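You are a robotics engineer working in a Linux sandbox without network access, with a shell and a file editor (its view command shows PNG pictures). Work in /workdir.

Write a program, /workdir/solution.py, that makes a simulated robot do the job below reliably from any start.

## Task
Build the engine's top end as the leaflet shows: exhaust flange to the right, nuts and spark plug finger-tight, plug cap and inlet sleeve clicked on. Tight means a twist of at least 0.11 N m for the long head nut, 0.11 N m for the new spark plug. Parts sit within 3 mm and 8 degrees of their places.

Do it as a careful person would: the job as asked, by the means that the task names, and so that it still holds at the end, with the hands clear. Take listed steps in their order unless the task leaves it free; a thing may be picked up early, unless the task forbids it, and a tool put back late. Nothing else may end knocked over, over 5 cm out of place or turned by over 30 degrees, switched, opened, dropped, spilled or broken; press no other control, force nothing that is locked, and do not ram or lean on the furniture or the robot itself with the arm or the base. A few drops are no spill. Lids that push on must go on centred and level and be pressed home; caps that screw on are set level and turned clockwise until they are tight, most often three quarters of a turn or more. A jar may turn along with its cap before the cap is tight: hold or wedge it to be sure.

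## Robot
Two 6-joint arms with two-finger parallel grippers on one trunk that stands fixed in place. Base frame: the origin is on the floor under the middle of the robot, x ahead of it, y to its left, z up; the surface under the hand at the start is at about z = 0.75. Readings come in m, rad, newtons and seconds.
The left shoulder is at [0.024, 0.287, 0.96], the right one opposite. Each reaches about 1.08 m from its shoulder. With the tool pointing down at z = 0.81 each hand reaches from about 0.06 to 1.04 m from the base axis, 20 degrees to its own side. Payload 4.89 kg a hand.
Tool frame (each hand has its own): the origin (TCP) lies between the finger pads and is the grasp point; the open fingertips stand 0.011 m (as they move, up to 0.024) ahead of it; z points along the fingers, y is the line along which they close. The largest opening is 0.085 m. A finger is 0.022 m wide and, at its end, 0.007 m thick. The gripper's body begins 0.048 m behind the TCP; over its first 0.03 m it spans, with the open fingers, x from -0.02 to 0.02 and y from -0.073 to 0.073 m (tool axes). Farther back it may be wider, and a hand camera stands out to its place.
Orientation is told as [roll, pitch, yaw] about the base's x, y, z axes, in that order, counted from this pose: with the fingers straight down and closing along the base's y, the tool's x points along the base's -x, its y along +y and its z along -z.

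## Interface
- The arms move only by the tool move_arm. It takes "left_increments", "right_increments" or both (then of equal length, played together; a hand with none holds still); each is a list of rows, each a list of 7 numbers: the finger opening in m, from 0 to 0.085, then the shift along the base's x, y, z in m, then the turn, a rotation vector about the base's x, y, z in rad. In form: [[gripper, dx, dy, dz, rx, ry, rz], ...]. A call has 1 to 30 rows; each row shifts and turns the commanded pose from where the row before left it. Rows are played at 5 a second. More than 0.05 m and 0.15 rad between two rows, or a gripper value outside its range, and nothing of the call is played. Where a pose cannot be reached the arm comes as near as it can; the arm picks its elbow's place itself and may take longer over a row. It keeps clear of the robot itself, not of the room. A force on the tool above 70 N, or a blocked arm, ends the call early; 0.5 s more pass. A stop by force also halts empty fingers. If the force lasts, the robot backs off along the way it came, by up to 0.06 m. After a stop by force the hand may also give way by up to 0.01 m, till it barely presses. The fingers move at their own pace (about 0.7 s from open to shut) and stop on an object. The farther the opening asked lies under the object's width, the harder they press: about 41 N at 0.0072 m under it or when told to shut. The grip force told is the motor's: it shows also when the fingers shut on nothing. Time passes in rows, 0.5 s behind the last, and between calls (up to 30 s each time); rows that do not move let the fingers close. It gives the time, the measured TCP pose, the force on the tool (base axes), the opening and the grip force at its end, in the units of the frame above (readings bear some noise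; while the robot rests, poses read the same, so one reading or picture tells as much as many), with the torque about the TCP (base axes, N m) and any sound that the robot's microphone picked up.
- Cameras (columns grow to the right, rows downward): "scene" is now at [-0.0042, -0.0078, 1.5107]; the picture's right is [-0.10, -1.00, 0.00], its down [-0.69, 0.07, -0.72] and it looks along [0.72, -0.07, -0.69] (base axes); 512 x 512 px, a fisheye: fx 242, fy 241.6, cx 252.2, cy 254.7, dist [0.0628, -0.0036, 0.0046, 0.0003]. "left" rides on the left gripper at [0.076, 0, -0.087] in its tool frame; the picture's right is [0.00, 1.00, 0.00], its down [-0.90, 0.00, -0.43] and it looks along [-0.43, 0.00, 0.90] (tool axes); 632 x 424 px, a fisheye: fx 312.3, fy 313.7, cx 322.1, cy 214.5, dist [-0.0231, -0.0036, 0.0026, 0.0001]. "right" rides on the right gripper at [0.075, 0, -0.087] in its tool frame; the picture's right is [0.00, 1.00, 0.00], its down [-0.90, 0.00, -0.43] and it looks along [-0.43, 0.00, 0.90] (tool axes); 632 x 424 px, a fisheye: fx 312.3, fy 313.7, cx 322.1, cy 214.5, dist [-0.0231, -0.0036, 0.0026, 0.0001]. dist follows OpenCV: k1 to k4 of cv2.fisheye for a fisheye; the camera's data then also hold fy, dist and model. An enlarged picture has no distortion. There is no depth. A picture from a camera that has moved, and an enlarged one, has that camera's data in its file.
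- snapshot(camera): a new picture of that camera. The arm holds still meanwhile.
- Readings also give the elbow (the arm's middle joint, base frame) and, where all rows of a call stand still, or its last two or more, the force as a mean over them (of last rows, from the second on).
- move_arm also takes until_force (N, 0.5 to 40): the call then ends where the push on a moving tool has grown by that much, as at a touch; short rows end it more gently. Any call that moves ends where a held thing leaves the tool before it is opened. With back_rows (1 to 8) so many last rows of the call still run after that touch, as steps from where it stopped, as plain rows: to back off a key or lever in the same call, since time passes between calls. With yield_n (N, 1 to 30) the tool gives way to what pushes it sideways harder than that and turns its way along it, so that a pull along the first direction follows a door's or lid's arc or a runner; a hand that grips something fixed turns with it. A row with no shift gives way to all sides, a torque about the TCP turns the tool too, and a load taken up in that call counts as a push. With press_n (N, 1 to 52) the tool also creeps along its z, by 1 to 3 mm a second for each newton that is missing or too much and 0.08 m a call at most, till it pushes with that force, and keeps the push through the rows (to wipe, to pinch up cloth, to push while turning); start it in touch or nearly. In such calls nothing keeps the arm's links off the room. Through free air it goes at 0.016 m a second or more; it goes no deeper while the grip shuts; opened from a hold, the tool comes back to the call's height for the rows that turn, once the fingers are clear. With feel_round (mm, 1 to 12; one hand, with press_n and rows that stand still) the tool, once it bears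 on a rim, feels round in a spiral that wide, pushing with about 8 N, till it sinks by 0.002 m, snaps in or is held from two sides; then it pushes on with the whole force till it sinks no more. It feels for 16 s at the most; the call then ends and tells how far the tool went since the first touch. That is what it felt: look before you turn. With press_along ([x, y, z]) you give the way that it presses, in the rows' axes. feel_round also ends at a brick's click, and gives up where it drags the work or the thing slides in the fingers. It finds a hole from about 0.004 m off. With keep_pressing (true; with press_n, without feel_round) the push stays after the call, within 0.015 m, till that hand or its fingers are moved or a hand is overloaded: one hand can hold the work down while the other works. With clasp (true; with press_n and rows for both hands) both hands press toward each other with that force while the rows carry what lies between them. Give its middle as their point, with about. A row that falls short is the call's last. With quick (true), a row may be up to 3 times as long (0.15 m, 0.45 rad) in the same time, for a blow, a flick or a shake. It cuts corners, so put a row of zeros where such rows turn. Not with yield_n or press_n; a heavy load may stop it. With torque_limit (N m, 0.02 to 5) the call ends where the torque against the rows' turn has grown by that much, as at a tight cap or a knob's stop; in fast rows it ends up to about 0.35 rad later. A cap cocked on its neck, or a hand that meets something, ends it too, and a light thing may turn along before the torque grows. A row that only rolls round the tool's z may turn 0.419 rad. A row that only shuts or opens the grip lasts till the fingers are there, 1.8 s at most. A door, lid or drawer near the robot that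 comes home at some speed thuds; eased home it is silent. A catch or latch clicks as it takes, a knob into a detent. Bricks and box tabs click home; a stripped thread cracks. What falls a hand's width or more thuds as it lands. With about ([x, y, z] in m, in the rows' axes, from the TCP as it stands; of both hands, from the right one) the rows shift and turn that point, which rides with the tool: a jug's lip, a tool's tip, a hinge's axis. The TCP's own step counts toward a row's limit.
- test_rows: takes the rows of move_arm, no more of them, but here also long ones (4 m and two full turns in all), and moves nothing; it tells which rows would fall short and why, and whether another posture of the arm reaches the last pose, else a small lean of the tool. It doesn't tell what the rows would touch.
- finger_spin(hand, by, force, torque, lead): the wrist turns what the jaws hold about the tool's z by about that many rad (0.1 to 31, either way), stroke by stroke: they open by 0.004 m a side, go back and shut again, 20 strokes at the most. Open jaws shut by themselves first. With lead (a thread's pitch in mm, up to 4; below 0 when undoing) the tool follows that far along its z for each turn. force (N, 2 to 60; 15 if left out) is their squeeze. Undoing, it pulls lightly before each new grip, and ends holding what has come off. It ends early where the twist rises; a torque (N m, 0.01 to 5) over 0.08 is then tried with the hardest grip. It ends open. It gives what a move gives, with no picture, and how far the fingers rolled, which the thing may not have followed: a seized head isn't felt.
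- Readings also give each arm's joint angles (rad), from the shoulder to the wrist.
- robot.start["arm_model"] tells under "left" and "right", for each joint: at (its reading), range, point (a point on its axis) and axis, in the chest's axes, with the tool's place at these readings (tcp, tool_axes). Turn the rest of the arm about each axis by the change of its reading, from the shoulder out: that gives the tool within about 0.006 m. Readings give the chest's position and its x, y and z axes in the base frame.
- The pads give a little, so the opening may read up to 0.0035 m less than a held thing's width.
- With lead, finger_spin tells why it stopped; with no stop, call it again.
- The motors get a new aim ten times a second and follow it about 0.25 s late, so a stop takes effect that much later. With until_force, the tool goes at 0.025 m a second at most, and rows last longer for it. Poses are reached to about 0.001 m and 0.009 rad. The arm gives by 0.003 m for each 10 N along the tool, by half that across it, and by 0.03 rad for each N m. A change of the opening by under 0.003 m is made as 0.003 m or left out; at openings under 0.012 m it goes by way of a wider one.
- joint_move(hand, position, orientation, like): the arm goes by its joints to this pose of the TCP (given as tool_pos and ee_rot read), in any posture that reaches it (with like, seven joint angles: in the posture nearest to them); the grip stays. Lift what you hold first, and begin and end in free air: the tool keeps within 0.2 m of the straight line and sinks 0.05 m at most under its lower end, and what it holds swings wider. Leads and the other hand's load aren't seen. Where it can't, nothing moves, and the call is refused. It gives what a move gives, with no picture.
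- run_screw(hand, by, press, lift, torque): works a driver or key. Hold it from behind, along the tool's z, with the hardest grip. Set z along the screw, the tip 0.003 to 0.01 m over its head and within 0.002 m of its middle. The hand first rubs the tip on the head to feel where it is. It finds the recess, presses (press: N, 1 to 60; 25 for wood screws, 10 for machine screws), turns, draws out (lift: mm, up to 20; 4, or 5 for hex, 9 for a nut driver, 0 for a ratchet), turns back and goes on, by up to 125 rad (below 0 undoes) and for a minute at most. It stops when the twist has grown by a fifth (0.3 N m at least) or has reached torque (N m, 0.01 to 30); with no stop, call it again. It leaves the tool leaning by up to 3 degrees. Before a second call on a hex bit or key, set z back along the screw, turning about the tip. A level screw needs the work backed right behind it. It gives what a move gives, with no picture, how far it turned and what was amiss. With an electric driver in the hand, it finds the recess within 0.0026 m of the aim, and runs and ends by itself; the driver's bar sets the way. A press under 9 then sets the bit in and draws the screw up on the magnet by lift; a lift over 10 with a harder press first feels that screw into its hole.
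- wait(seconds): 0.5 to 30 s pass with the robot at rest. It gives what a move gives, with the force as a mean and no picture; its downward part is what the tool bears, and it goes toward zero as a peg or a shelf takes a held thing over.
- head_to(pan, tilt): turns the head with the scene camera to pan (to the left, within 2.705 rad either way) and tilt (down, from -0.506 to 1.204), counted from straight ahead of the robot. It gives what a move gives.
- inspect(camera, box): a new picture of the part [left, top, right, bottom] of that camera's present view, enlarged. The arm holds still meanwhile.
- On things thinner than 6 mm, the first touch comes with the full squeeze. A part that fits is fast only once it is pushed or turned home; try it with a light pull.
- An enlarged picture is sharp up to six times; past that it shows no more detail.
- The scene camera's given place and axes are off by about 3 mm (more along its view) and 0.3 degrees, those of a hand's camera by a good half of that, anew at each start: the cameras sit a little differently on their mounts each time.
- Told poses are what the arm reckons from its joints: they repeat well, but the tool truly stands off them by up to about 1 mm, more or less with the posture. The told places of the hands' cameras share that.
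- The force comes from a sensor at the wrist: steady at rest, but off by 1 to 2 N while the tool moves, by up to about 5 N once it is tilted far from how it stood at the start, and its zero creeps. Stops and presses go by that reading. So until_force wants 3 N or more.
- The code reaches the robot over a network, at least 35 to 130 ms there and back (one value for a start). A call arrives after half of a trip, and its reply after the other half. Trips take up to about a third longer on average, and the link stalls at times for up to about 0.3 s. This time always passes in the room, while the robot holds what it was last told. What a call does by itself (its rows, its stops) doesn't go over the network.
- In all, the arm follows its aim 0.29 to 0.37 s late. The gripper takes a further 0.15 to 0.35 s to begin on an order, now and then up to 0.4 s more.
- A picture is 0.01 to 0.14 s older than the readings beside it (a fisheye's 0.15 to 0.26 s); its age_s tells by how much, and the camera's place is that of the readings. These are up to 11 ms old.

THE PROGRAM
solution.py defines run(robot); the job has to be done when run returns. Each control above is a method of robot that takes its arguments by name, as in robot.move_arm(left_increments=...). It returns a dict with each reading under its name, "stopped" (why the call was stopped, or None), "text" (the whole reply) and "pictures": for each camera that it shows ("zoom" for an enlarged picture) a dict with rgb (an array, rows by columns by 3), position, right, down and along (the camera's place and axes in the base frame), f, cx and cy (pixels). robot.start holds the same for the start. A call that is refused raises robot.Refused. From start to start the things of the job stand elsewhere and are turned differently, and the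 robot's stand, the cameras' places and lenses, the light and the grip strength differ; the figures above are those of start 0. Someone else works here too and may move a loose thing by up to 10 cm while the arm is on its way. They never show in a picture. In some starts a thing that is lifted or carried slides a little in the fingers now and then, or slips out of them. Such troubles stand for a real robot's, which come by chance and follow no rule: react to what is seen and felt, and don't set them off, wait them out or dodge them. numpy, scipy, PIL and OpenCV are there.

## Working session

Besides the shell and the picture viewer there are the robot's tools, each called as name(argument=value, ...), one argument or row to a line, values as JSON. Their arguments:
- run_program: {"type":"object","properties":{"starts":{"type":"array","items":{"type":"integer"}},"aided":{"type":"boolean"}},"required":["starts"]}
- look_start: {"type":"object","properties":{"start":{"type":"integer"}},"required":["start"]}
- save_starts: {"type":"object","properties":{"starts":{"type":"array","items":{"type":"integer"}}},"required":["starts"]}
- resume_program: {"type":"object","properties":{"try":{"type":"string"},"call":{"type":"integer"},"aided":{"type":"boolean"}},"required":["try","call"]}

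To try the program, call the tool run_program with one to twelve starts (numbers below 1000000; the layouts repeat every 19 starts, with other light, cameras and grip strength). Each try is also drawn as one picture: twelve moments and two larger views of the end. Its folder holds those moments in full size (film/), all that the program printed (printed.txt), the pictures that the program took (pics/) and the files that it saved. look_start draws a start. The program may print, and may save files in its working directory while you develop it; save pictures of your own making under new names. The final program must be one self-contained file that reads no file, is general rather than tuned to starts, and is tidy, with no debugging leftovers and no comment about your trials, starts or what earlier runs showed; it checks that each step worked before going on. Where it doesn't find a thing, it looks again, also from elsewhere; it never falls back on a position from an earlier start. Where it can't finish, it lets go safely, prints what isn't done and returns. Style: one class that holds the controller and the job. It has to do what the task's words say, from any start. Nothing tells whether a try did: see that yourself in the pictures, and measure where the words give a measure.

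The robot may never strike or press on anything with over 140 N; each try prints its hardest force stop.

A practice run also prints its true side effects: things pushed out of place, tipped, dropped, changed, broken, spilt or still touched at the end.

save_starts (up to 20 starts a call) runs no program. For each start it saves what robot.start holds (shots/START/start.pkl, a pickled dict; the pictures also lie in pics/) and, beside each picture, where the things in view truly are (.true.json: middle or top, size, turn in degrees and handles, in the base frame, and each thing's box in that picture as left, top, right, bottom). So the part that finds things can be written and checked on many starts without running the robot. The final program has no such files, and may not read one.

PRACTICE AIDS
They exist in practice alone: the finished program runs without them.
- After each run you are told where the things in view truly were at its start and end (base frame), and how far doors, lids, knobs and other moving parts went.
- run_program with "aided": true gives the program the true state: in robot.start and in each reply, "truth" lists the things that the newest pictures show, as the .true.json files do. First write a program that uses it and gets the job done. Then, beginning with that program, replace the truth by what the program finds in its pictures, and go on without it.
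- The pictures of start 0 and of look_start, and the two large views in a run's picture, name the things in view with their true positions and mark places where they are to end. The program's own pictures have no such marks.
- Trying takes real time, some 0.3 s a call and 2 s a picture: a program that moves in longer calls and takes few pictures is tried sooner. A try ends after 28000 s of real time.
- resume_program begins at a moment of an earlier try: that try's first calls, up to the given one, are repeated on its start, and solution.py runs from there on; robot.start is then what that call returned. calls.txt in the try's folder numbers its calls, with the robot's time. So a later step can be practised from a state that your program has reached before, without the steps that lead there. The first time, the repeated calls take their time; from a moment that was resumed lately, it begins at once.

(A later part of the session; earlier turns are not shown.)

```bash
cd /workdir && cat src/0_head.py src/a_geo.py src/b_space.py
```

```text
"""Builds the top end of the engine with two arms, guided by the cameras and by touch.

Every part has an edge model. A part is found by matching its model in a plan view, measured by
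fitting the model to close pictures, measured again in the fingers, put in its place under a force
guard, and looked at once more before the next step. Lengths are metres; MM marks millimetres.
"""
import itertools
from types import SimpleNamespace

import cv2
import numpy as np
from scipy.spatial.transform import Rotation

MM = 0.001
UP = np.array([0.0, 0.0, 1.0])
HANDS = ("left", "right")
BENCH_HEIGHT = 0.75
WIDE_OPEN = 0.085
ROLL_LIMIT = 2.95
FAINT_EDGE = 0.02
EDGE_NOISE = 0.5 * MM
FAIR_FIT = 0.3
QUARTERS = [(1, 1), (-1, 1), (-1, -1), (1, -1)]
PICK_PLAY = 9 * MM
RELEASE_PLAY = 5 * MM
HOVER = 16 * MM


class Setback(Exception):
    """A step went wrong in a way that another attempt may put right."""


class Unfinished(Exception):
    """The job cannot go on."""


# ---------------------------------------------------------------- geometry

def unit(v):
    v = np.asarray(v, float)
    return v / np.maximum(np.linalg.norm(v, axis=-1, keepdims=True), 1e-12)


def wrap(angle, period=2 * np.pi):
    return (angle + period / 2) % period - period / 2


def heading(angle):
    return np.array([np.cos(angle), np.sin(angle), 0.0])


def turn(vector):
    return cv2.Rodrigues(np.asarray(vector, float))[0]


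def turn_between(a, b):
    """The rotation vector that takes orientation a to orientation b."""
    return Rotation.from_matrix(b @ a.T).as_rotvec()


def angle_between(a, b):
    return float(np.arccos(np.clip(unit(a) @ unit(b), -1, 1)))


def swing(a, b):
    """The shortest rotation vector from direction a to direction b."""
    return unit(np.cross(a, b)) * angle_between(a, b)


def frame(position=(0, 0, 0), axes=np.eye(3)):
    pose = np.eye(4)
    pose[:3, :3], pose[:3, 3] = axes, position
    return pose


def upright(position, yaw=0.0):
    return frame(position, turn(UP * yaw))


def lying(position, yaw):
    """A pose whose z axis lies level along the heading, with its x axis up."""
    along = heading(yaw)
    return frame(position, np.column_stack([UP, np.cross(along, UP), along]))


def downward(position, yaw=0.0, lean=0.0):
    """A tool pose with the camera on the side of the heading; lean tips the hand to that side."""
    return frame(position, turn(UP * yaw) @ turn([0, lean, 0]) @ np.diag([1.0, -1.0, -1.0]))


def shifted(pose, by):
    return frame(pose[:3, 3] + by, pose[:3, :3])


def carry(pose, points):
    return np.asarray(points, float) @ pose[:3, :3].T + pose[:3, 3]


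def yaw_of(pose):
    return float(np.arctan2(pose[1, 0], pose[0, 0]))


def inverse(pose):
    return frame(-pose[:3, :3].T @ pose[:3, 3], pose[:3, :3].T)


# ---------------------------------------------------------------- pictures

def make_view(picture):
    axes = np.column_stack([picture["right"], picture["down"], picture["along"]])
    return SimpleNamespace(
        image=cv2.GaussianBlur(picture["rgb"].astype(np.float32) / 255, (0, 0), 0.7),
        pose=frame(picture["position"], Rotation.from_matrix(axes).as_matrix()), dist=picture.get("dist"), fingers=[],
        focal=np.array([picture["f"], picture.get("fy", picture["f"])]), centre=np.array([picture["cx"], picture["cy"]]))


def remounted(view, change):
    """The view as it would be with the lens shifted and turned on its mount."""
    return SimpleNamespace(**{**vars(view), "pose": view.lens @ change @ inverse(view.lens) @ view.pose})


def project(view, points):
    local = (np.asarray(points, float) - view.pose[:3, 3]) @ view.pose[:3, :3]
    if view.dist is None:
        scale = 1 / np.maximum(local[..., 2], 1e-3)
    else:
        radius = np.maximum(np.hypot(local[..., 0], local[..., 1]), 1e-9)
        angle = np.arctan2(radius, local[..., 2])
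        scale = angle * np.polyval([*view.dist[::-1], 1], angle ** 2) / radius
    return local[..., :2] * scale[..., None] * view.focal + view.centre


def sample(view, pixels):
    """Colours at an array (rows, columns, 2) of pixel places; NaN outside the picture."""
    pixels = np.clip(pixels, -9, 9999).astype(np.float32)
    return cv2.remap(view.image, pixels[..., 0], pixels[..., 1], cv2.INTER_LINEAR,
                     borderMode=cv2.BORDER_CONSTANT, borderValue=(np.nan,) * 3)


def colours(view, points):
    return sample(view, project(view, points)[None])[0]


def plan_grid(pose, half, step):
    """Points of a square patch in the xy plane of a pose; rows run along x, columns along y."""
    count = int(round(half / step))
    line = np.arange(-count, count + 1) * step
    x, y = np.meshgrid(line, line, indexing="ij")
    return carry(pose, np.stack([x, y, np.zeros_like(x)], -1))


# ---------------------------------------------------------------- edge models
# An edge set has rows of (point, tangent, shade). Shade +1 or -1 asks for the brighter side to
# lie right or left of the tangent as the camera sees it; 0 takes either.

def ring(radius, z=0.0, x=0.0, y=0.0, shade=0, count=32, arc=(0, 2 * np.pi)):
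    """A circle about z; seen from above, shade +1 means brighter outside."""
    a = arc[0] + (np.arange(count) + 0.5) * (arc[1] - arc[0]) / count
    c, s, one = np.cos(a), np.sin(a), np.ones(count)
    return np.column_stack([x + radius * c, y + radius * s, z * one, -s, c, 0 * one, shade * one])


def line(a, b, shade=0, count=12):
    a, b = np.asarray(a, float), np.asarray(b, float)
    points = a + np.outer((np.arange(count) + 0.5) / count, b - a)
    return np.column_stack([points, np.tile([*unit(b - a), shade], (count, 1))])


def outline(corners, z, shade=0, count=12, trim=0.0):
    """The sides of a polygon given counter-clockwise, each cut short by trim at both ends."""
    corners = np.column_stack([corners, np.full(len(corners), z)])
    return np.vstack([line(a + trim * unit(b - a), b - trim * unit(b - a), shade, count)
                      for a, b in zip(corners, np.roll(corners, -1, 0))])


def flanks(eye, radius, low, high, x=0.0, y=0.0, shade=0, count=10):
    """The two outlines of a cylinder along z as seen from eye; shade +1 means brighter outside."""
    bearing = np.arctan2(eye[1] - y, eye[0] - x)
    spread = np.arccos(radius / max(np.hypot(eye[0] - x, eye[1] - y), 1.5 * radius))
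    right, left = ([x + radius * np.cos(a), y + radius * np.sin(a)] for a in (bearing + spread, bearing - spread))
    return np.vstack([line([*right, low], [*right, high], shade, count), line([*left, high], [*left, low], shade, count)])


def placed(pose, edges):
    return np.column_stack([carry(pose, edges[:, :3]), edges[:, 3:6] @ pose[:3, :3].T, edges[:, 6]])


def edge_pixels(view, edges):
    """Where edges fall in a picture, their normals there, and pixels per metre at each."""
    at = project(view, edges[:, :3])
    along = unit(project(view, edges[:, :3] + 1e-4 * edges[:, 3:6]) - at)
    scale = view.focal[0] / np.linalg.norm(edges[:, :3] - view.pose[:3, 3], axis=1)
    return at, np.column_stack([-along[:, 1], along[:, 0]]), scale


def edge_contrast(view, at, normal, shade, offsets):
    """The step in colour across each edge at offsets (pixels) along its normal."""
    along = np.column_stack([normal[:, 1], -normal[:, 0]])
    places = at[:, None] + offsets[..., None] * normal[:, None]
    step = sum(sample(view, places + normal[:, None] + k * along[:, None])
               - sample(view, places - normal[:, None] + k * along[:, None]) for k in (-1.5, 0, 1.5)) / 3
    size = np.nan_to_num(np.linalg.norm(step, axis=-1))
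    return np.where(step.sum(-1) * shade[:, None] < 0, 0, size)


def find_edges(view, edges, reach):
    """For each model edge: the nearest clear picture edge within reach, its normal and a weight."""
    at, normal, scale = edge_pixels(view, edges)
    span = np.maximum(reach * scale, 1.5)
    offsets = np.arange(-int(span.max() + 1.5), int(span.max() + 1.5) + 1, dtype=float)
    size = edge_contrast(view, at, normal, edges[:, 6], offsets)
    before, middle, after = size[:, :-2], size[:, 1:-1], size[:, 2:]
    nearness = np.exp(-0.5 * (offsets[1:-1] / span[:, None] / 0.7) ** 2) * (abs(offsets[1:-1]) <= span[:, None] + 0.5)
    merit = np.sqrt(middle) * nearness * ((middle >= before) & (middle > after))
    rows, best = np.arange(len(at)), merit.argmax(1)
    b, m, a = before[rows, best], middle[rows, best], after[rows, best]
    offset = offsets[1:-1][best] + np.clip(0.5 * (a - b) / np.maximum(2 * m - a - b, 1e-6), -0.5, 0.5)
    weight = np.clip((m - FAINT_EDGE) / (3 * FAINT_EDGE), 0, 1) * (merit[rows, best] > 0)
    return at + offset[:, None] * normal, normal / scale[:, None], weight


def linearise(scene, values, spread, targets):
    """How far each edge lies from its target along the normal, and how that grows with each value."""
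    def misses(trial):
        return np.concatenate([((project(view, edges[:, :3]) - target) * normal).sum(1)
                               for (view, edges), (target, normal, *_) in zip(scene(trial), targets)])

    miss = misses(values)
    return miss, np.column_stack([(misses(values + 1e-3 * nudge) - miss) / 1e-3 for nudge in np.diag(spread)])


def sweep_edges(scene, spread):
    """Try thousands of values within the spread and give those at which most edges show."""
    pairs = scene(0 * spread)
    pixels = [edge_pixels(view, edges) for view, edges in pairs]
    _, slope = linearise(scene, 0 * spread, spread, [(at, normal / scale[:, None]) for at, normal, scale in pixels])
    size = np.sqrt(np.mean((slope ** 2).sum(1)))
    step = max(0.1 * MM, size / 30)
    offsets = np.arange(-120, 121) * step
    shown = np.vstack([edge_contrast(view, at, normal, edges[:, 6], np.outer(scale, offsets))
                       for (view, edges), (at, normal, scale) in zip(pairs, pixels)])
    shown = np.tanh(shown / (5 * FAINT_EDGE)).astype(np.float32)
    dice = np.random.default_rng(0)
    rows = dice.permutation(len(slope))[:400]
    trials = dice.normal(size=(3000, len(spread)))
    for blur, width in ((0.15, 0.3), (0.08, 0.12), (0.04, 0.05), (0.02, 0)):
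        table = cv2.GaussianBlur(shown[rows], (41, 1), max(blur * size / step, 0.5))
        columns = np.clip(np.rint(trials @ slope[rows].T / step).astype(int) + 120, 0, 240)
        scores = table[np.arange(len(rows)), columns].mean(1) - 0.004 * (trials ** 2).sum(1)
        trials = np.repeat(trials[np.argsort(-scores)[:60]], 25, axis=0)
        trials += width * dice.normal(size=trials.shape)
    return trials[0] * spread


def fit_edges(scene, spread, reaches, sweep=True):
    """Find the values that lay a model's edges on the pictures' edges.

    scene(values) lists (view, edges); spread says how far each value may stray from zero.
    Gives the values and the share of the edges that then have a picture edge close by.
    """
    spread = np.maximum(spread, 1e-7)
    values = sweep_edges(scene, spread) if sweep else 0 * spread
    for reach in np.array(reaches) * MM:
        found = [find_edges(view, edges, reach) for view, edges in scene(values)]
        weight = np.concatenate([w for _, _, w in found])
        miss, slope = linearise(scene, values, spread, found)
        step = np.zeros(len(spread))
        for width in (reach, reach / 2, reach / 3, reach / 3):
            trust = weight / (1 + ((miss + slope @ step) / width) ** 2) ** 2 / EDGE_NOISE ** 2
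            step = -np.linalg.solve(slope.T @ (slope * trust[:, None]) + np.eye(len(spread)),
                                    slope.T @ (trust * miss) + values / spread)
        values = values + step * spread
    return values, float(np.mean((abs(miss + slope @ step) < 0.6 * reach) * np.minimum(2 * weight, 1)))


# ---------------------------------------------------------------- room for the hand

def box(pose, low, high, corner=0.0):
    """A box between two corners (mm) in a pose, its upright edges rounded by corner."""
    low, high = np.array(low) * MM, np.array(high) * MM
    return carry(pose, (low + high) / 2), pose[:3, :3], (high - low) / 2, corner * MM


def box_distances(points, boxes):
    """Signed distances, points by boxes."""
    def outside(a, b):
        return np.hypot(np.maximum(a, 0), np.maximum(b, 0)) + np.minimum(np.maximum(a, b), 0)

    middle, axes, half, corner = (np.array(column) for column in zip(*boxes))
    x, y, z = (abs((points[None] - middle[:, None]) @ axes) - half[:, None]).T
    return outside(outside(x + corner, y + corner) - corner, z)


def clearance(balls, boxes):
    return float((box_distances(balls[:, :3], boxes) - balls[:, 3:]).min())


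def tip_reach(opening):
    """How far the fingertips stand ahead of the TCP."""
    return float(np.interp(opening / MM, [0, 12, 25, 40, 60, 85], [24.3, 24.3, 23.8, 22.5, 18.7, 11.0])) * MM


def hand_balls(opening):
    """The gripper with its camera as balls (x, y, z, radius) in the tool frame."""
    half, tip = opening / 2 / MM, tip_reach(opening) / MM
    balls = [(0, 0, -118, 39), (0, 0, -155, 39), (0, 0, -195, 41), (-42, 0, -92, 17), (-42, 0, -108, 17),
             (82, 0, -97, 21), (55, 0, -114, 10), (0, 0, -68, 22)]
    for side in (-1, 1):
        for x in (-7.5, 0, 7.5):
            balls += [(x, side * (half + 3.5), tip - back, 3.5) for back in (3.5, 9, 16, 24, 32)]
        for x in (-5, 5):
            balls += [(x, side * (half + 7), tip - back, 6.5) for back in (12, 22, 32)]
            balls += [(x, side * (half + out), tip - 45, 10) for out in (9, 22)]
            balls += [(x, side * (half / 2 + 38), tip / 2 - 57, 11), (x, side * 64, -68 - half / 3, 11)]
        balls += [(0, side * 20, -48, 20), (0, side * 30, -80, 21)]
    return np.array(balls) * MM


def finger_boxes(tool, opening):
    """The fingers and their links, for what they hide from the camera."""
    half, tip = opening / 2 / MM, tip_reach(opening) / MM
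    return [box(tool, (-x, min(side * inner, side * outer), tip - far), (x, max(side * inner, side * outer), tip - near))
            for side in (-1, 1) for x, inner, outer, near, far in
            ((11.5, half + 0.6, half + 8, 0, 40), (9, half + 6, half + 14, 5, 40), (20, half + 1, half + 50, 36, 110))]


def finger_edges(opening):
    """The borders of the grey strip that each finger shows the camera, in the tool frame."""
    half, tip = opening / 2 / MM, tip_reach(opening) / MM
    found = []
    for side in (-1, 1):
        inner, outer = side * (half + 1.4), side * (half + 6.5)
        found += [line([11, inner, tip - 36], [11, inner, tip - 6], side, 40),
                  line([11, outer, tip - 16], [11, outer, tip - 36], side, 40),
                  line([11, outer - side, tip - 37.4], [11, inner + side, tip - 37.4], side, 60)]
    return np.vstack(found) * [MM, MM, MM, 1, 1, 1, 1]


def unhidden(edges, eye, inside):
    """The edges from which the way to the eye does not pass through a solid."""
    steps = np.geomspace(0.8, 130, 36) * MM
    points = edges[:, None, :3] + unit(eye - edges[:, :3])[:, None] * steps[:, None]
    return edges[~inside(points.reshape(-1, 3)).reshape(len(edges), -1).any(1)]
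```

```bash
cd /workdir && cat src/c1_kinds.py src/c2_find.py
```

```text
# ---------------------------------------------------------------- the parts, in millimetres
# A shape gives its edges as seen from an eye, tells which points lie inside it, and lists the
# boxes (low corner, high corner, rounding) that it fills.

def square(half):
    return [(a * half, b * half) for a, b in QUARTERS]


def hexagon(flat):
    return [flat / np.cos(np.pi / 6) * heading(np.pi / 6 + k * np.pi / 3)[:2] for k in range(6)]


def stud_holes(radius, z, shade=0):
    return np.vstack([ring(radius, z, x, y, shade, 16) for x, y in square(32.5)])


def post(radius, low, high, x=0.0, y=0.0):
    return (x - radius, y - radius, low), (x + radius, y + radius, high), radius


def slab(half, low, high):
    return (-half, -half, low), (half, half, high), 10


def turned_shape(sections, bore=0.0, depth=np.inf):
    """Sections (top, radius, is a hexagon) stacked along z, bored from the bottom to a depth."""
    tops = np.array([section[0] for section in sections], float)
    height = tops[-1]

    def edges(eye):
        found = [ring(bore, z) for z in (0, height) if bore and z < depth]
        for low, (high, radius, six) in zip([0, *tops], sections):
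            count = int(2 + (high - low) / 1.5)
            if six:
                found += [outline(hexagon(radius), z, count=5) for z in (low, high)]
                found += [line([*corner, low], [*corner, high], count=count) for corner in hexagon(radius)]
            else:
                found += [ring(radius, z, count=int(16 + 2 * radius)) for z in (low, high)]
                found += [flanks(eye, radius, low, high, count=count)]
        return np.vstack(found)

    def inside(points):
        radius, six = np.array(sections, float)[np.minimum(np.searchsorted(tops, points[:, 2]), len(tops) - 1), 1:].T
        out = np.hypot(points[:, 0], points[:, 1])
        flat = abs(points @ np.transpose([heading(k * np.pi / 3) for k in range(3)])).max(1)
        return ((np.where(six, flat, out) < radius - 0.15) & (abs(points[:, 2] - height / 2) < height / 2 - 0.15)
                & ((out > bore + 0.15) | (points[:, 2] > depth) | (bore == 0)))

    return dict(edges=edges, inside=inside, solids=[post(radius * (1.155 if six else 1), low, high)
                                                    for low, (high, radius, six) in zip([0, *tops], sections)])


def gasket_shape(bore, hole):
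    found = np.vstack([outline(square(45), 1.5, count=20, trim=12), ring(bore, 1.5, count=64), stud_holes(hole, 1.5)])
    return dict(edges=lambda eye: found, inside=lambda points: points[:, 2] < 0, solids=[slab(45, 0, 1.5)])


def barrel_shape():
    found = np.vstack([outline(square(45), 70, -1, 20, trim=12), ring(28.5, 69, shade=1, count=64), stud_holes(6.05, 70, 1)])
    return dict(edges=lambda eye: found, inside=lambda points: points[:, 2] < 0,
                solids=[slab(52, 0, 65), slab(45, 0, 70), ((40, -18, 15), (66, 18, 52), 0)])


def head_shape():
    fins = [(x, y, 16.5) for x in (-15, -7.5, 0, 7.5, 15) for y in (-33.5, 33.5)]
    fins += [(side * x, 0, 15.3) for x in (20, 27.3, 34.6, 42, 49.3) for side in (-1, 1)]
    found = np.vstack([outline(square(52), 12, count=20, trim=15), stud_holes(4.6, 15, 1), stud_holes(10.2, 15),
                       ring(7.4, 18, shade=1), ring(12.7, 18),
                       *[line([x + side * 1.2, y - half, 30], [x + side * 1.2, y + half, 30], count=3)
                         for x, y, half in fins for side in (-1, 1)]])
    middle, half = np.array([(x, y) for x, y, _ in fins]), np.array([(1.1, half) for _, _, half in fins])

    def inside(points):
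        return (points[:, 2] < 29.8) & (abs(points[:, None, :2] - middle) < half).all(-1).any(-1)

    groups = [((x - wide, y - long, 0), (x + wide, y + long, 30), 0) for side in (-1, 1)
              for x, y, wide, long in ((0, side * 33.5, 16.2, 16.5), (side * 34.65, 0, 15.85, 15.3))]
    return dict(edges=lambda eye: found, inside=inside, solids=[slab(52, 0, 11.5), *groups])


def engine_shape():
    fixed = np.vstack([outline([(77.8, 95.7), (-107.6, 95.7), (-107.6, -95.7), (77.8, -95.7)], 3.6, count=24),
                       outline(square(46), 48, -1, 16, trim=12), ring(25.65, 110, shade=-1, count=48),
                       ring(11.1, 53.4, -82, shade=1), ring(13.6, 53.4, -82), stud_holes(3, 153)])

    def inside(points):
        x, y, z = points.T
        return ((np.hypot(x, y) < 26) & (z < 109)) | ((abs(x) < 60) & (abs(y) < 50) & (z < 40)) | (
            (np.hypot(x + 82, y) < 17) & (z < 50))

    solids = [((-108, -96, 0), (78, 96, 17), 0), ((-101, -20, 0), (0, 20, 42), 0), ((-64, -56, 0), (64, 56, 48), 0),
              post(13.6, 0, 53.4, -82), post(27.5, 0, 110), *[post(4, 0, 153, x, y) for x, y in square(32.5)]]
    return dict(edges=lambda eye: np.vstack([fixed, *[flanks(eye, 3.95, 100, 135, x, y, 1) for x, y in square(32.5)]]),
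                inside=inside, solids=solids)


# ---------------------------------------------------------------- grips

def pinch(point, width, yaw=0.0, lean=0.0, cant=0.0, cost=0.0):
    """A grip: the tool in the part's frame, with the middle of the fingertips at a point."""
    tips = downward(np.array(point) * MM, yaw, lean) @ frame(axes=turn([cant, 0, 0]))
    return SimpleNamespace(tool=tips @ frame([0, 0, -tip_reach(width * MM)]), width=width * MM, cost=cost + abs(lean) + abs(cant))


def top_grips(depth, width, yaws=(0.0,), x=0.0, y=0.0, leans=(0, -0.12, 0.12, -0.25, 0.25), cants=(0,), cost=0.0):
    """Grips from above whose lowest finger corner stands at the height depth."""
    return [pinch((x, y, depth + 11 * abs(np.sin(lean))), width, yaw, lean, cant, cost)
            for yaw, lean, cant in itertools.product(yaws, leans, cants)]


def side_grips(along, width, lies_at):
    """Grips on a part that lies on its side. Those that lean towards its top can stand it up."""
    return [pinch((-min(lies_at - 0.9 - 11 * abs(np.sin(slant)), 7), 0, along), width, np.pi, slant - np.pi / 2)
            for slant in (0.44, 0.52, 0.0, -0.3)]


def web_grips(bore):
    inner = np.sqrt(bore ** 2 - 11 ** 2)
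    return top_grips(-4, 45 - inner, SIDEWAYS, -(45 + inner) / 2, leans=(0, -0.15, 0.15), cants=(0, -0.11, 0.11, -0.2, 0.2))


def wall_grips():
    return [grip for k in range(4) for grip in
            top_grips(61, 25.7, np.add(SIDEWAYS, k * np.pi / 2), *(39.15 * heading(k * np.pi / 2)[:2]))]


def kind(name, shape, grips, count=1, period=0.0, rest=0.0, lies=None, reversible=False, squeeze=8.0):
    """A sort of part.

    It looks the same after a turn by period (0: any turn) and is laid out rest above the bench. If it
    can lie on its side, lies is: where along it to grip, its width there, and the height of its axis.
    """
    low, high = np.min([s[0] for s in shape["solids"]], 0) * MM, np.max([s[1] for s in shape["solids"]], 0) * MM
    return SimpleNamespace(name=name, grips=grips, count=count, period=period, rest=rest * MM, reversible=reversible,
                           side_grips=lies and side_grips(*lies), lies_at=lies and lies[2] * MM, squeeze=squeeze * MM,
                           low=low, high=high, height=high[2], radius=np.hypot(high[0], high[2] / 2), **shape)


SIDEWAYS = (-np.pi / 2, np.pi / 2)
ENGINE = kind("engine", engine_shape(), [], period=2 * np.pi)
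DOWEL = kind("hollow dowel", turned_shape([(16, 5.6, False)], 4.4), top_grips(2.5, 11.5, leans=(-0.45, -0.55)),
             2, lies=(11, 11.5, 5.75), reversible=True)
FOOT_GASKET = kind("green foot gasket", gasket_shape(29.3, 6.2), web_grips(29.3), period=np.pi / 2, rest=12, squeeze=3)
BARREL = kind("cylinder barrel", barrel_shape(), wall_grips(), period=2 * np.pi)
HEAD_GASKET = kind("copper head gasket", gasket_shape(28.8, 4.5), web_grips(28.8), period=np.pi / 2, rest=12, squeeze=3)
HEAD = kind("cylinder head", head_shape(), top_grips(18, 32.4, SIDEWAYS, y=30) + top_grips(18, 30.6, (0, np.pi), x=31, cost=0.1),
            period=np.pi)
WASHER = kind("head washer", turned_shape([(2.4, 9.5, False)], 4.6),
              [pinch((7, 0, -1), 19, yaw, lean) for yaw in (0, np.pi) for lean in (0, -0.12, 0.12)], 4, rest=12)
NUT = kind("long head nut", turned_shape([(24, 6.5, True)], 4.2), top_grips(14.5, 13, [np.pi / 2], leans=[0]),
           4, period=np.pi / 3, lies=(12, 15, 6.5), reversible=True)
PLUG = kind("new spark plug", turned_shape([(12, 7, False), (17, 10, False), (27, 10.5, True), (59, 5.9, False), (66, 3, False)]),
            top_grips(31, 11.8, leans=[0]), lies=(42, 11.8, 10.5))
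CAP = kind("red plug cap", turned_shape([(35, 10, False), (46, 5.5, False)], 6.3, 30), top_grips(14, 20), lies=(20, 20, 10))
SLEEVE = kind("inlet sleeve", turned_shape([(32, 17.8, False)], 13.3), top_grips(12, 36), lies=(16, 36, 18.5), reversible=True)
KINDS = [DOWEL, FOOT_GASKET, BARREL, HEAD_GASKET, HEAD, WASHER, NUT, PLUG, CAP, SLEEVE]

# The bench, the walls, the shelves and the holders that are fixed beside the engine, in its frame.
GASKET_RACK = (-144, 290, 0), (85, 378, 3)
WASHER_RAIL = (-143, -156, 0), (35, -142, 12)
PLUG_BLOCK = (-134, -361, 0), (-94, -321, 20)
WORKPLACE = [((-192, -660, -50), (410, 452, 0)), ((-600, -775, -750), (600, -675, 1500)), ((430, -700, -750), (530, 1200, 1500)),
             ((-35, 460, -750), (450, 1500, 1500)), ((-144, 308, 0), (85, 316, 12)), ((-144, 352, 0), (85, 360, 12)),
             ((-143, -164, 0), (35, -134, 3)), GASKET_RACK, WASHER_RAIL, PLUG_BLOCK]


# ---------------------------------------------------------------- the leaflet

def step(sort, place, height, entry=153, let_go=None, yaw=0.0, finish="set"):
    """A part's seat in the engine's frame. Its bottom first meets the engine at the height entry,
    and the hand leaves it at the height let_go."""
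    return SimpleNamespace(kind=sort, pose=upright(np.array([*place, height]) * MM, yaw), finish=finish,
                           entry=(entry - height) * MM, let_go=0.0 if let_go is None else (let_go - height) * MM)


MIDDLE, STUDS = (0, 0), square(32.5)
LEAFLET = [step(DOWEL, STUDS[1], 48), step(DOWEL, STUDS[3], 48),
           step(FOOT_GASKET, MIDDLE, 48, let_go=116),
           step(BARREL, MIDDLE, 49.5, yaw=-np.pi / 2),
           step(HEAD_GASKET, MIDDLE, 119.5, let_go=125.5),
           step(HEAD, MIDDLE, 121, let_go=131, yaw=np.pi / 2),
           *[step(WASHER, stud, 136, let_go=148.5) for stud in STUDS],
           *[step(NUT, STUDS[k], 138.4, finish="screw") for k in (0, 2, 1, 3)],
           step(PLUG, MIDDLE, 127, entry=139, finish="screw"),
           step(CAP, MIDDLE, 163, entry=193, finish="click"),
           step(SLEEVE, (-82, 0), 42, entry=53.4, finish="click")]


# ---------------------------------------------------------------- measuring parts

def middle_of(sort, pose):
    return carry(pose, [0, 0, sort.height / 2])


def solids(sort, pose):
    return [box(pose, *solid) for solid in sort.solids]


def is_lying(pose):
    return abs(pose[2, 2]) < 0.7


def likenesses(sort, pose):
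    """The poses in which a part looks as it does in this one."""
    if is_lying(pose):
        return [pose, pose @ frame([0, 0, sort.height], turn([np.pi, 0, 0]))][:1 + sort.reversible]
    return [pose @ upright((0, 0, 0), yaw) for yaw in np.arange(0, 6.28, sort.period or np.pi / 12)]


def load_balls(held):
    """A held part as balls in the tool frame."""
    low, high = held.kind.low, held.kind.high
    radius = min(0.012, (high - low).min() / 2)
    lines = [np.linspace(a + radius, b - radius, int((b - a) / 0.02) + 2) for a, b in zip(low, high)]
    points = carry(held.grip, list(itertools.product(*lines)))
    return np.column_stack([points, np.full(len(points), radius)])


def seen_edges(sort, pose, view, screens=()):
    """A part's edges, in its own frame, that neither itself, the fingers nor other boxes hide."""
    eye = carry(inverse(pose), view.pose[:3, 3])
    edges = sort.edges(eye / MM) * [MM, MM, MM, 1, 1, 1, 1]
    edges = unhidden(edges, eye, lambda points: sort.inside(points / MM))
    boxes = [*screens, *view.fingers]
    if boxes and len(edges):
        edges = unhidden(edges, eye, lambda points: box_distances(carry(pose, points), boxes).min(1) < 0)
    return edges


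def nudged(pose, values, axes, pivot):
    """A pose shifted along and turned about the given axes, the turn being about pivot."""
    spin = turn(axes @ values[3:6])
    return frame(pivot + spin @ (pose[:3, 3] - pivot) + axes @ values[:3], spin @ pose[:3, :3])


def fit_part(sort, pose, views, spread, axes=np.eye(3), screens=()):
    """The pose of a part that suits the pictures best, and how well. spread: three shifts, three turns."""
    spread = np.array(spread, float)
    for share in (1, 0.6, 0.3):
        seen = [(view, seen_edges(sort, pose, view, screens)) for view in views]
        seen = [(view, edges) for view, edges in seen if len(edges) > 5]
        if not seen:
            return pose, 0.0
        start, pivot = pose, middle_of(sort, pose)

        def scene(values):
            return [(view, placed(nudged(start, values, axes, pivot), edges)) for view, edges in seen]

        values, quality = fit_edges(scene, share * spread, (0.7, 0.5, 0.4), sweep=share > 0.5)
        pose = nudged(start, values, axes, pivot)
    return pose, quality


# ---------------------------------------------------------------- finding things on the bench
# A tone is a colour relative to the bench's blue: warmth, greenness and lightness, each with its
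# tolerance. That holds under any light and for any camera.

TONE_AXES = np.array([[1, -0.5, 1 / 3], [0, 1, 1 / 3], [-1, -0.5, 1 / 3]], np.float32)
TONES = {"bench": ((0, 0, 0), (0.15, 0.07, 1.2)), "steel": ((0.5, 0, 0.2), (0.27, 0.08, 0.9)),
         "brass": ((0.95, 0.15, 0), (0.35, 0.12, 1.2)), "orange": ((1.6, 0.05, 0.1), (0.5, 0.15, 0.8)),
         "copper": ((1.55, -0.15, -0.1), (0.5, 0.15, 0.9)), "red": ((1.45, -0.5, -0.2), (0.6, 0.25, 0.9)),
         "green": ((0.35, 0.25, 0), (0.3, 0.13, 0.9)), "dark": ((0.3, 0, -1.3), (0.5, 0.2, 0.75))}


def plan_of(view, centre, half, step):
    """A picture as a map of the bench round a point, with a layer for each tone and edge direction."""
    points = plan_grid(frame(centre), half, step)
    logs = np.log(sample(view, project(view, points)) + 0.04)
    tones = logs @ TONE_AXES
    cool = abs(tones[..., 0] - np.nanpercentile(tones[..., 0], 15)) < 0.1
    tones -= np.median(tones[cool], axis=0)
    layers = [np.exp(-0.5 * (((tones - mean) / spread) ** 2).sum(-1)) for mean, spread in TONES.values()]
    across, along = (cv2.Sobel(logs, cv2.CV_32F, *order, scale=0.25) for order in ((0, 1), (1, 0)))
    for angle in np.arange(8) * np.pi / 8:
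        square_on, sideways = (np.linalg.norm(across * np.cos(a) + along * np.sin(a), axis=-1) for a in (angle + np.pi / 2, angle))
        layers.append(cv2.dilate(np.nan_to_num(np.tanh(np.maximum(square_on - sideways, 0) / 0.3)), np.ones((2, 2))))
    layers = np.nan_to_num(np.array(layers, np.float32))
    layers[:, [0, -1]] = layers[:, :, [0, -1]] = 0
    return SimpleNamespace(layers=layers, origin=points[0, 0], step=step, eye=view.pose[:3, 3], centre=centre, half=half)


def template(sort, pose, yaws, **spots):
    """How a thing looks from above in a pose over the origin: its edges, and spots (mm) of each tone."""
    view = SimpleNamespace(pose=frame([0, 0, 2]), fingers=[])
    edges = placed(pose, seen_edges(sort, pose, view))
    edges = edges[abs(edges[:, 5]) < 0.5]
    return SimpleNamespace(kind=sort, pose=pose, yaws=np.array(yaws), edges=edges[::1 + len(edges) // 90],
                           spots=[(list(TONES).index(tone), carry(pose, at[:, :3] * MM)) for tone, at in spots.items()])


def layer_values(plan, layers, points, places, yaw):
    """A plan's values under a template's points, for each place of the template."""
    enlarged = (plan.eye[2] - plan.origin[2]) / (plan.eye[2] - plan.origin[2] - points[:, 2:])
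    at = places[:, None, :2] + (points @ turn(UP * yaw).T)[:, :2] - plan.eye[:2]
    cells = np.clip(np.rint((plan.eye[:2] + at * enlarged - plan.origin[:2]) / plan.step), 0, plan.layers.shape[1] - 1).astype(int)
    return plan.layers[layers, cells[..., 0], cells[..., 1]]


def tone_match(plan, pattern, places, yaw):
    shares = [layer_values(plan, layer, points, places, yaw).mean(1) for layer, points in pattern.spots]
    return np.prod(shares, axis=0) ** (1 / len(shares))


def edge_match(plan, pattern, places, yaw):
    directions = np.rint((np.arctan2(pattern.edges[:, 4], pattern.edges[:, 3]) + yaw) * 8 / np.pi).astype(int) % 8
    return layer_values(plan, len(TONES) + directions, pattern.edges[:, :3], places, yaw).mean(1)


def matches(plan, pattern, reach, count):
    """The best poses of a template within reach of the plan's centre, with their scores."""
    places = plan_grid(frame(plan.centre), reach, 3 * plan.step).reshape(-1, 3)
    rough = np.max([tone_match(plan, pattern, places, yaw) for yaw in pattern.yaws[::3]], axis=0)
    found = []
    while len(found) < count and rough.max() > 0.2:
        seed = places[rough.argmax()]
        rough[np.linalg.norm(places - seed, axis=1) < 0.8 * pattern.kind.radius] = 0
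        near = plan_grid(frame(seed), 10 * plan.step, plan.step).reshape(-1, 3)
        scores = np.array([tone_match(plan, pattern, near, yaw) * edge_match(plan, pattern, near, yaw) for yaw in pattern.yaws])
        yaw, place = np.unravel_index(scores.argmax(), scores.shape)
        found.append((float(scores.max()), upright(near[place], pattern.yaws[yaw]) @ pattern.pose))
    return sorted(found, key=lambda match: -match[0])


def sheet_shape():
    found = line([0, 212, 0], [0, -212, 0], count=40), line([0, -212, 0], [120, -212, 0]), line([120, 212, 0], [0, 212, 0])
    return dict(edges=lambda eye: np.vstack(found), inside=lambda points: points[:, 2] < -9, solids=[((0, -212, -8), (304, 212, 2), 0)])


SHEET = kind("leaflet", sheet_shape(), [])
LEANING = frame(axes=turn([0, -np.radians(61), 0]))
ENGINE_LOOK = template(ENGINE, frame(), np.radians(np.arange(-12, 13, 2)), steel=ring(15, 110, count=6),
                       orange=np.vstack([line([-95, side * 30, 4], [-95, side * 88, 4], count=6) for side in (-1, 1)]
                                        + [line([-20, side * 80, 4], [20, side * 80, 4], count=4) for side in (-1, 1)]))
SHEET_LOOK = template(SHEET, LEANING, np.radians(np.arange(-21, 22, 1.5)),
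                      steel=np.vstack([line([x, -200, 0], [x, 200, 0], count=20) for x in (12, 70)]),
                      bench=np.vstack([line([-12, -230, 0], [-12, 230, 0]), *[line([0, y, 0], [30, y, 0], count=4) for y in (-230, 230)]]))
```

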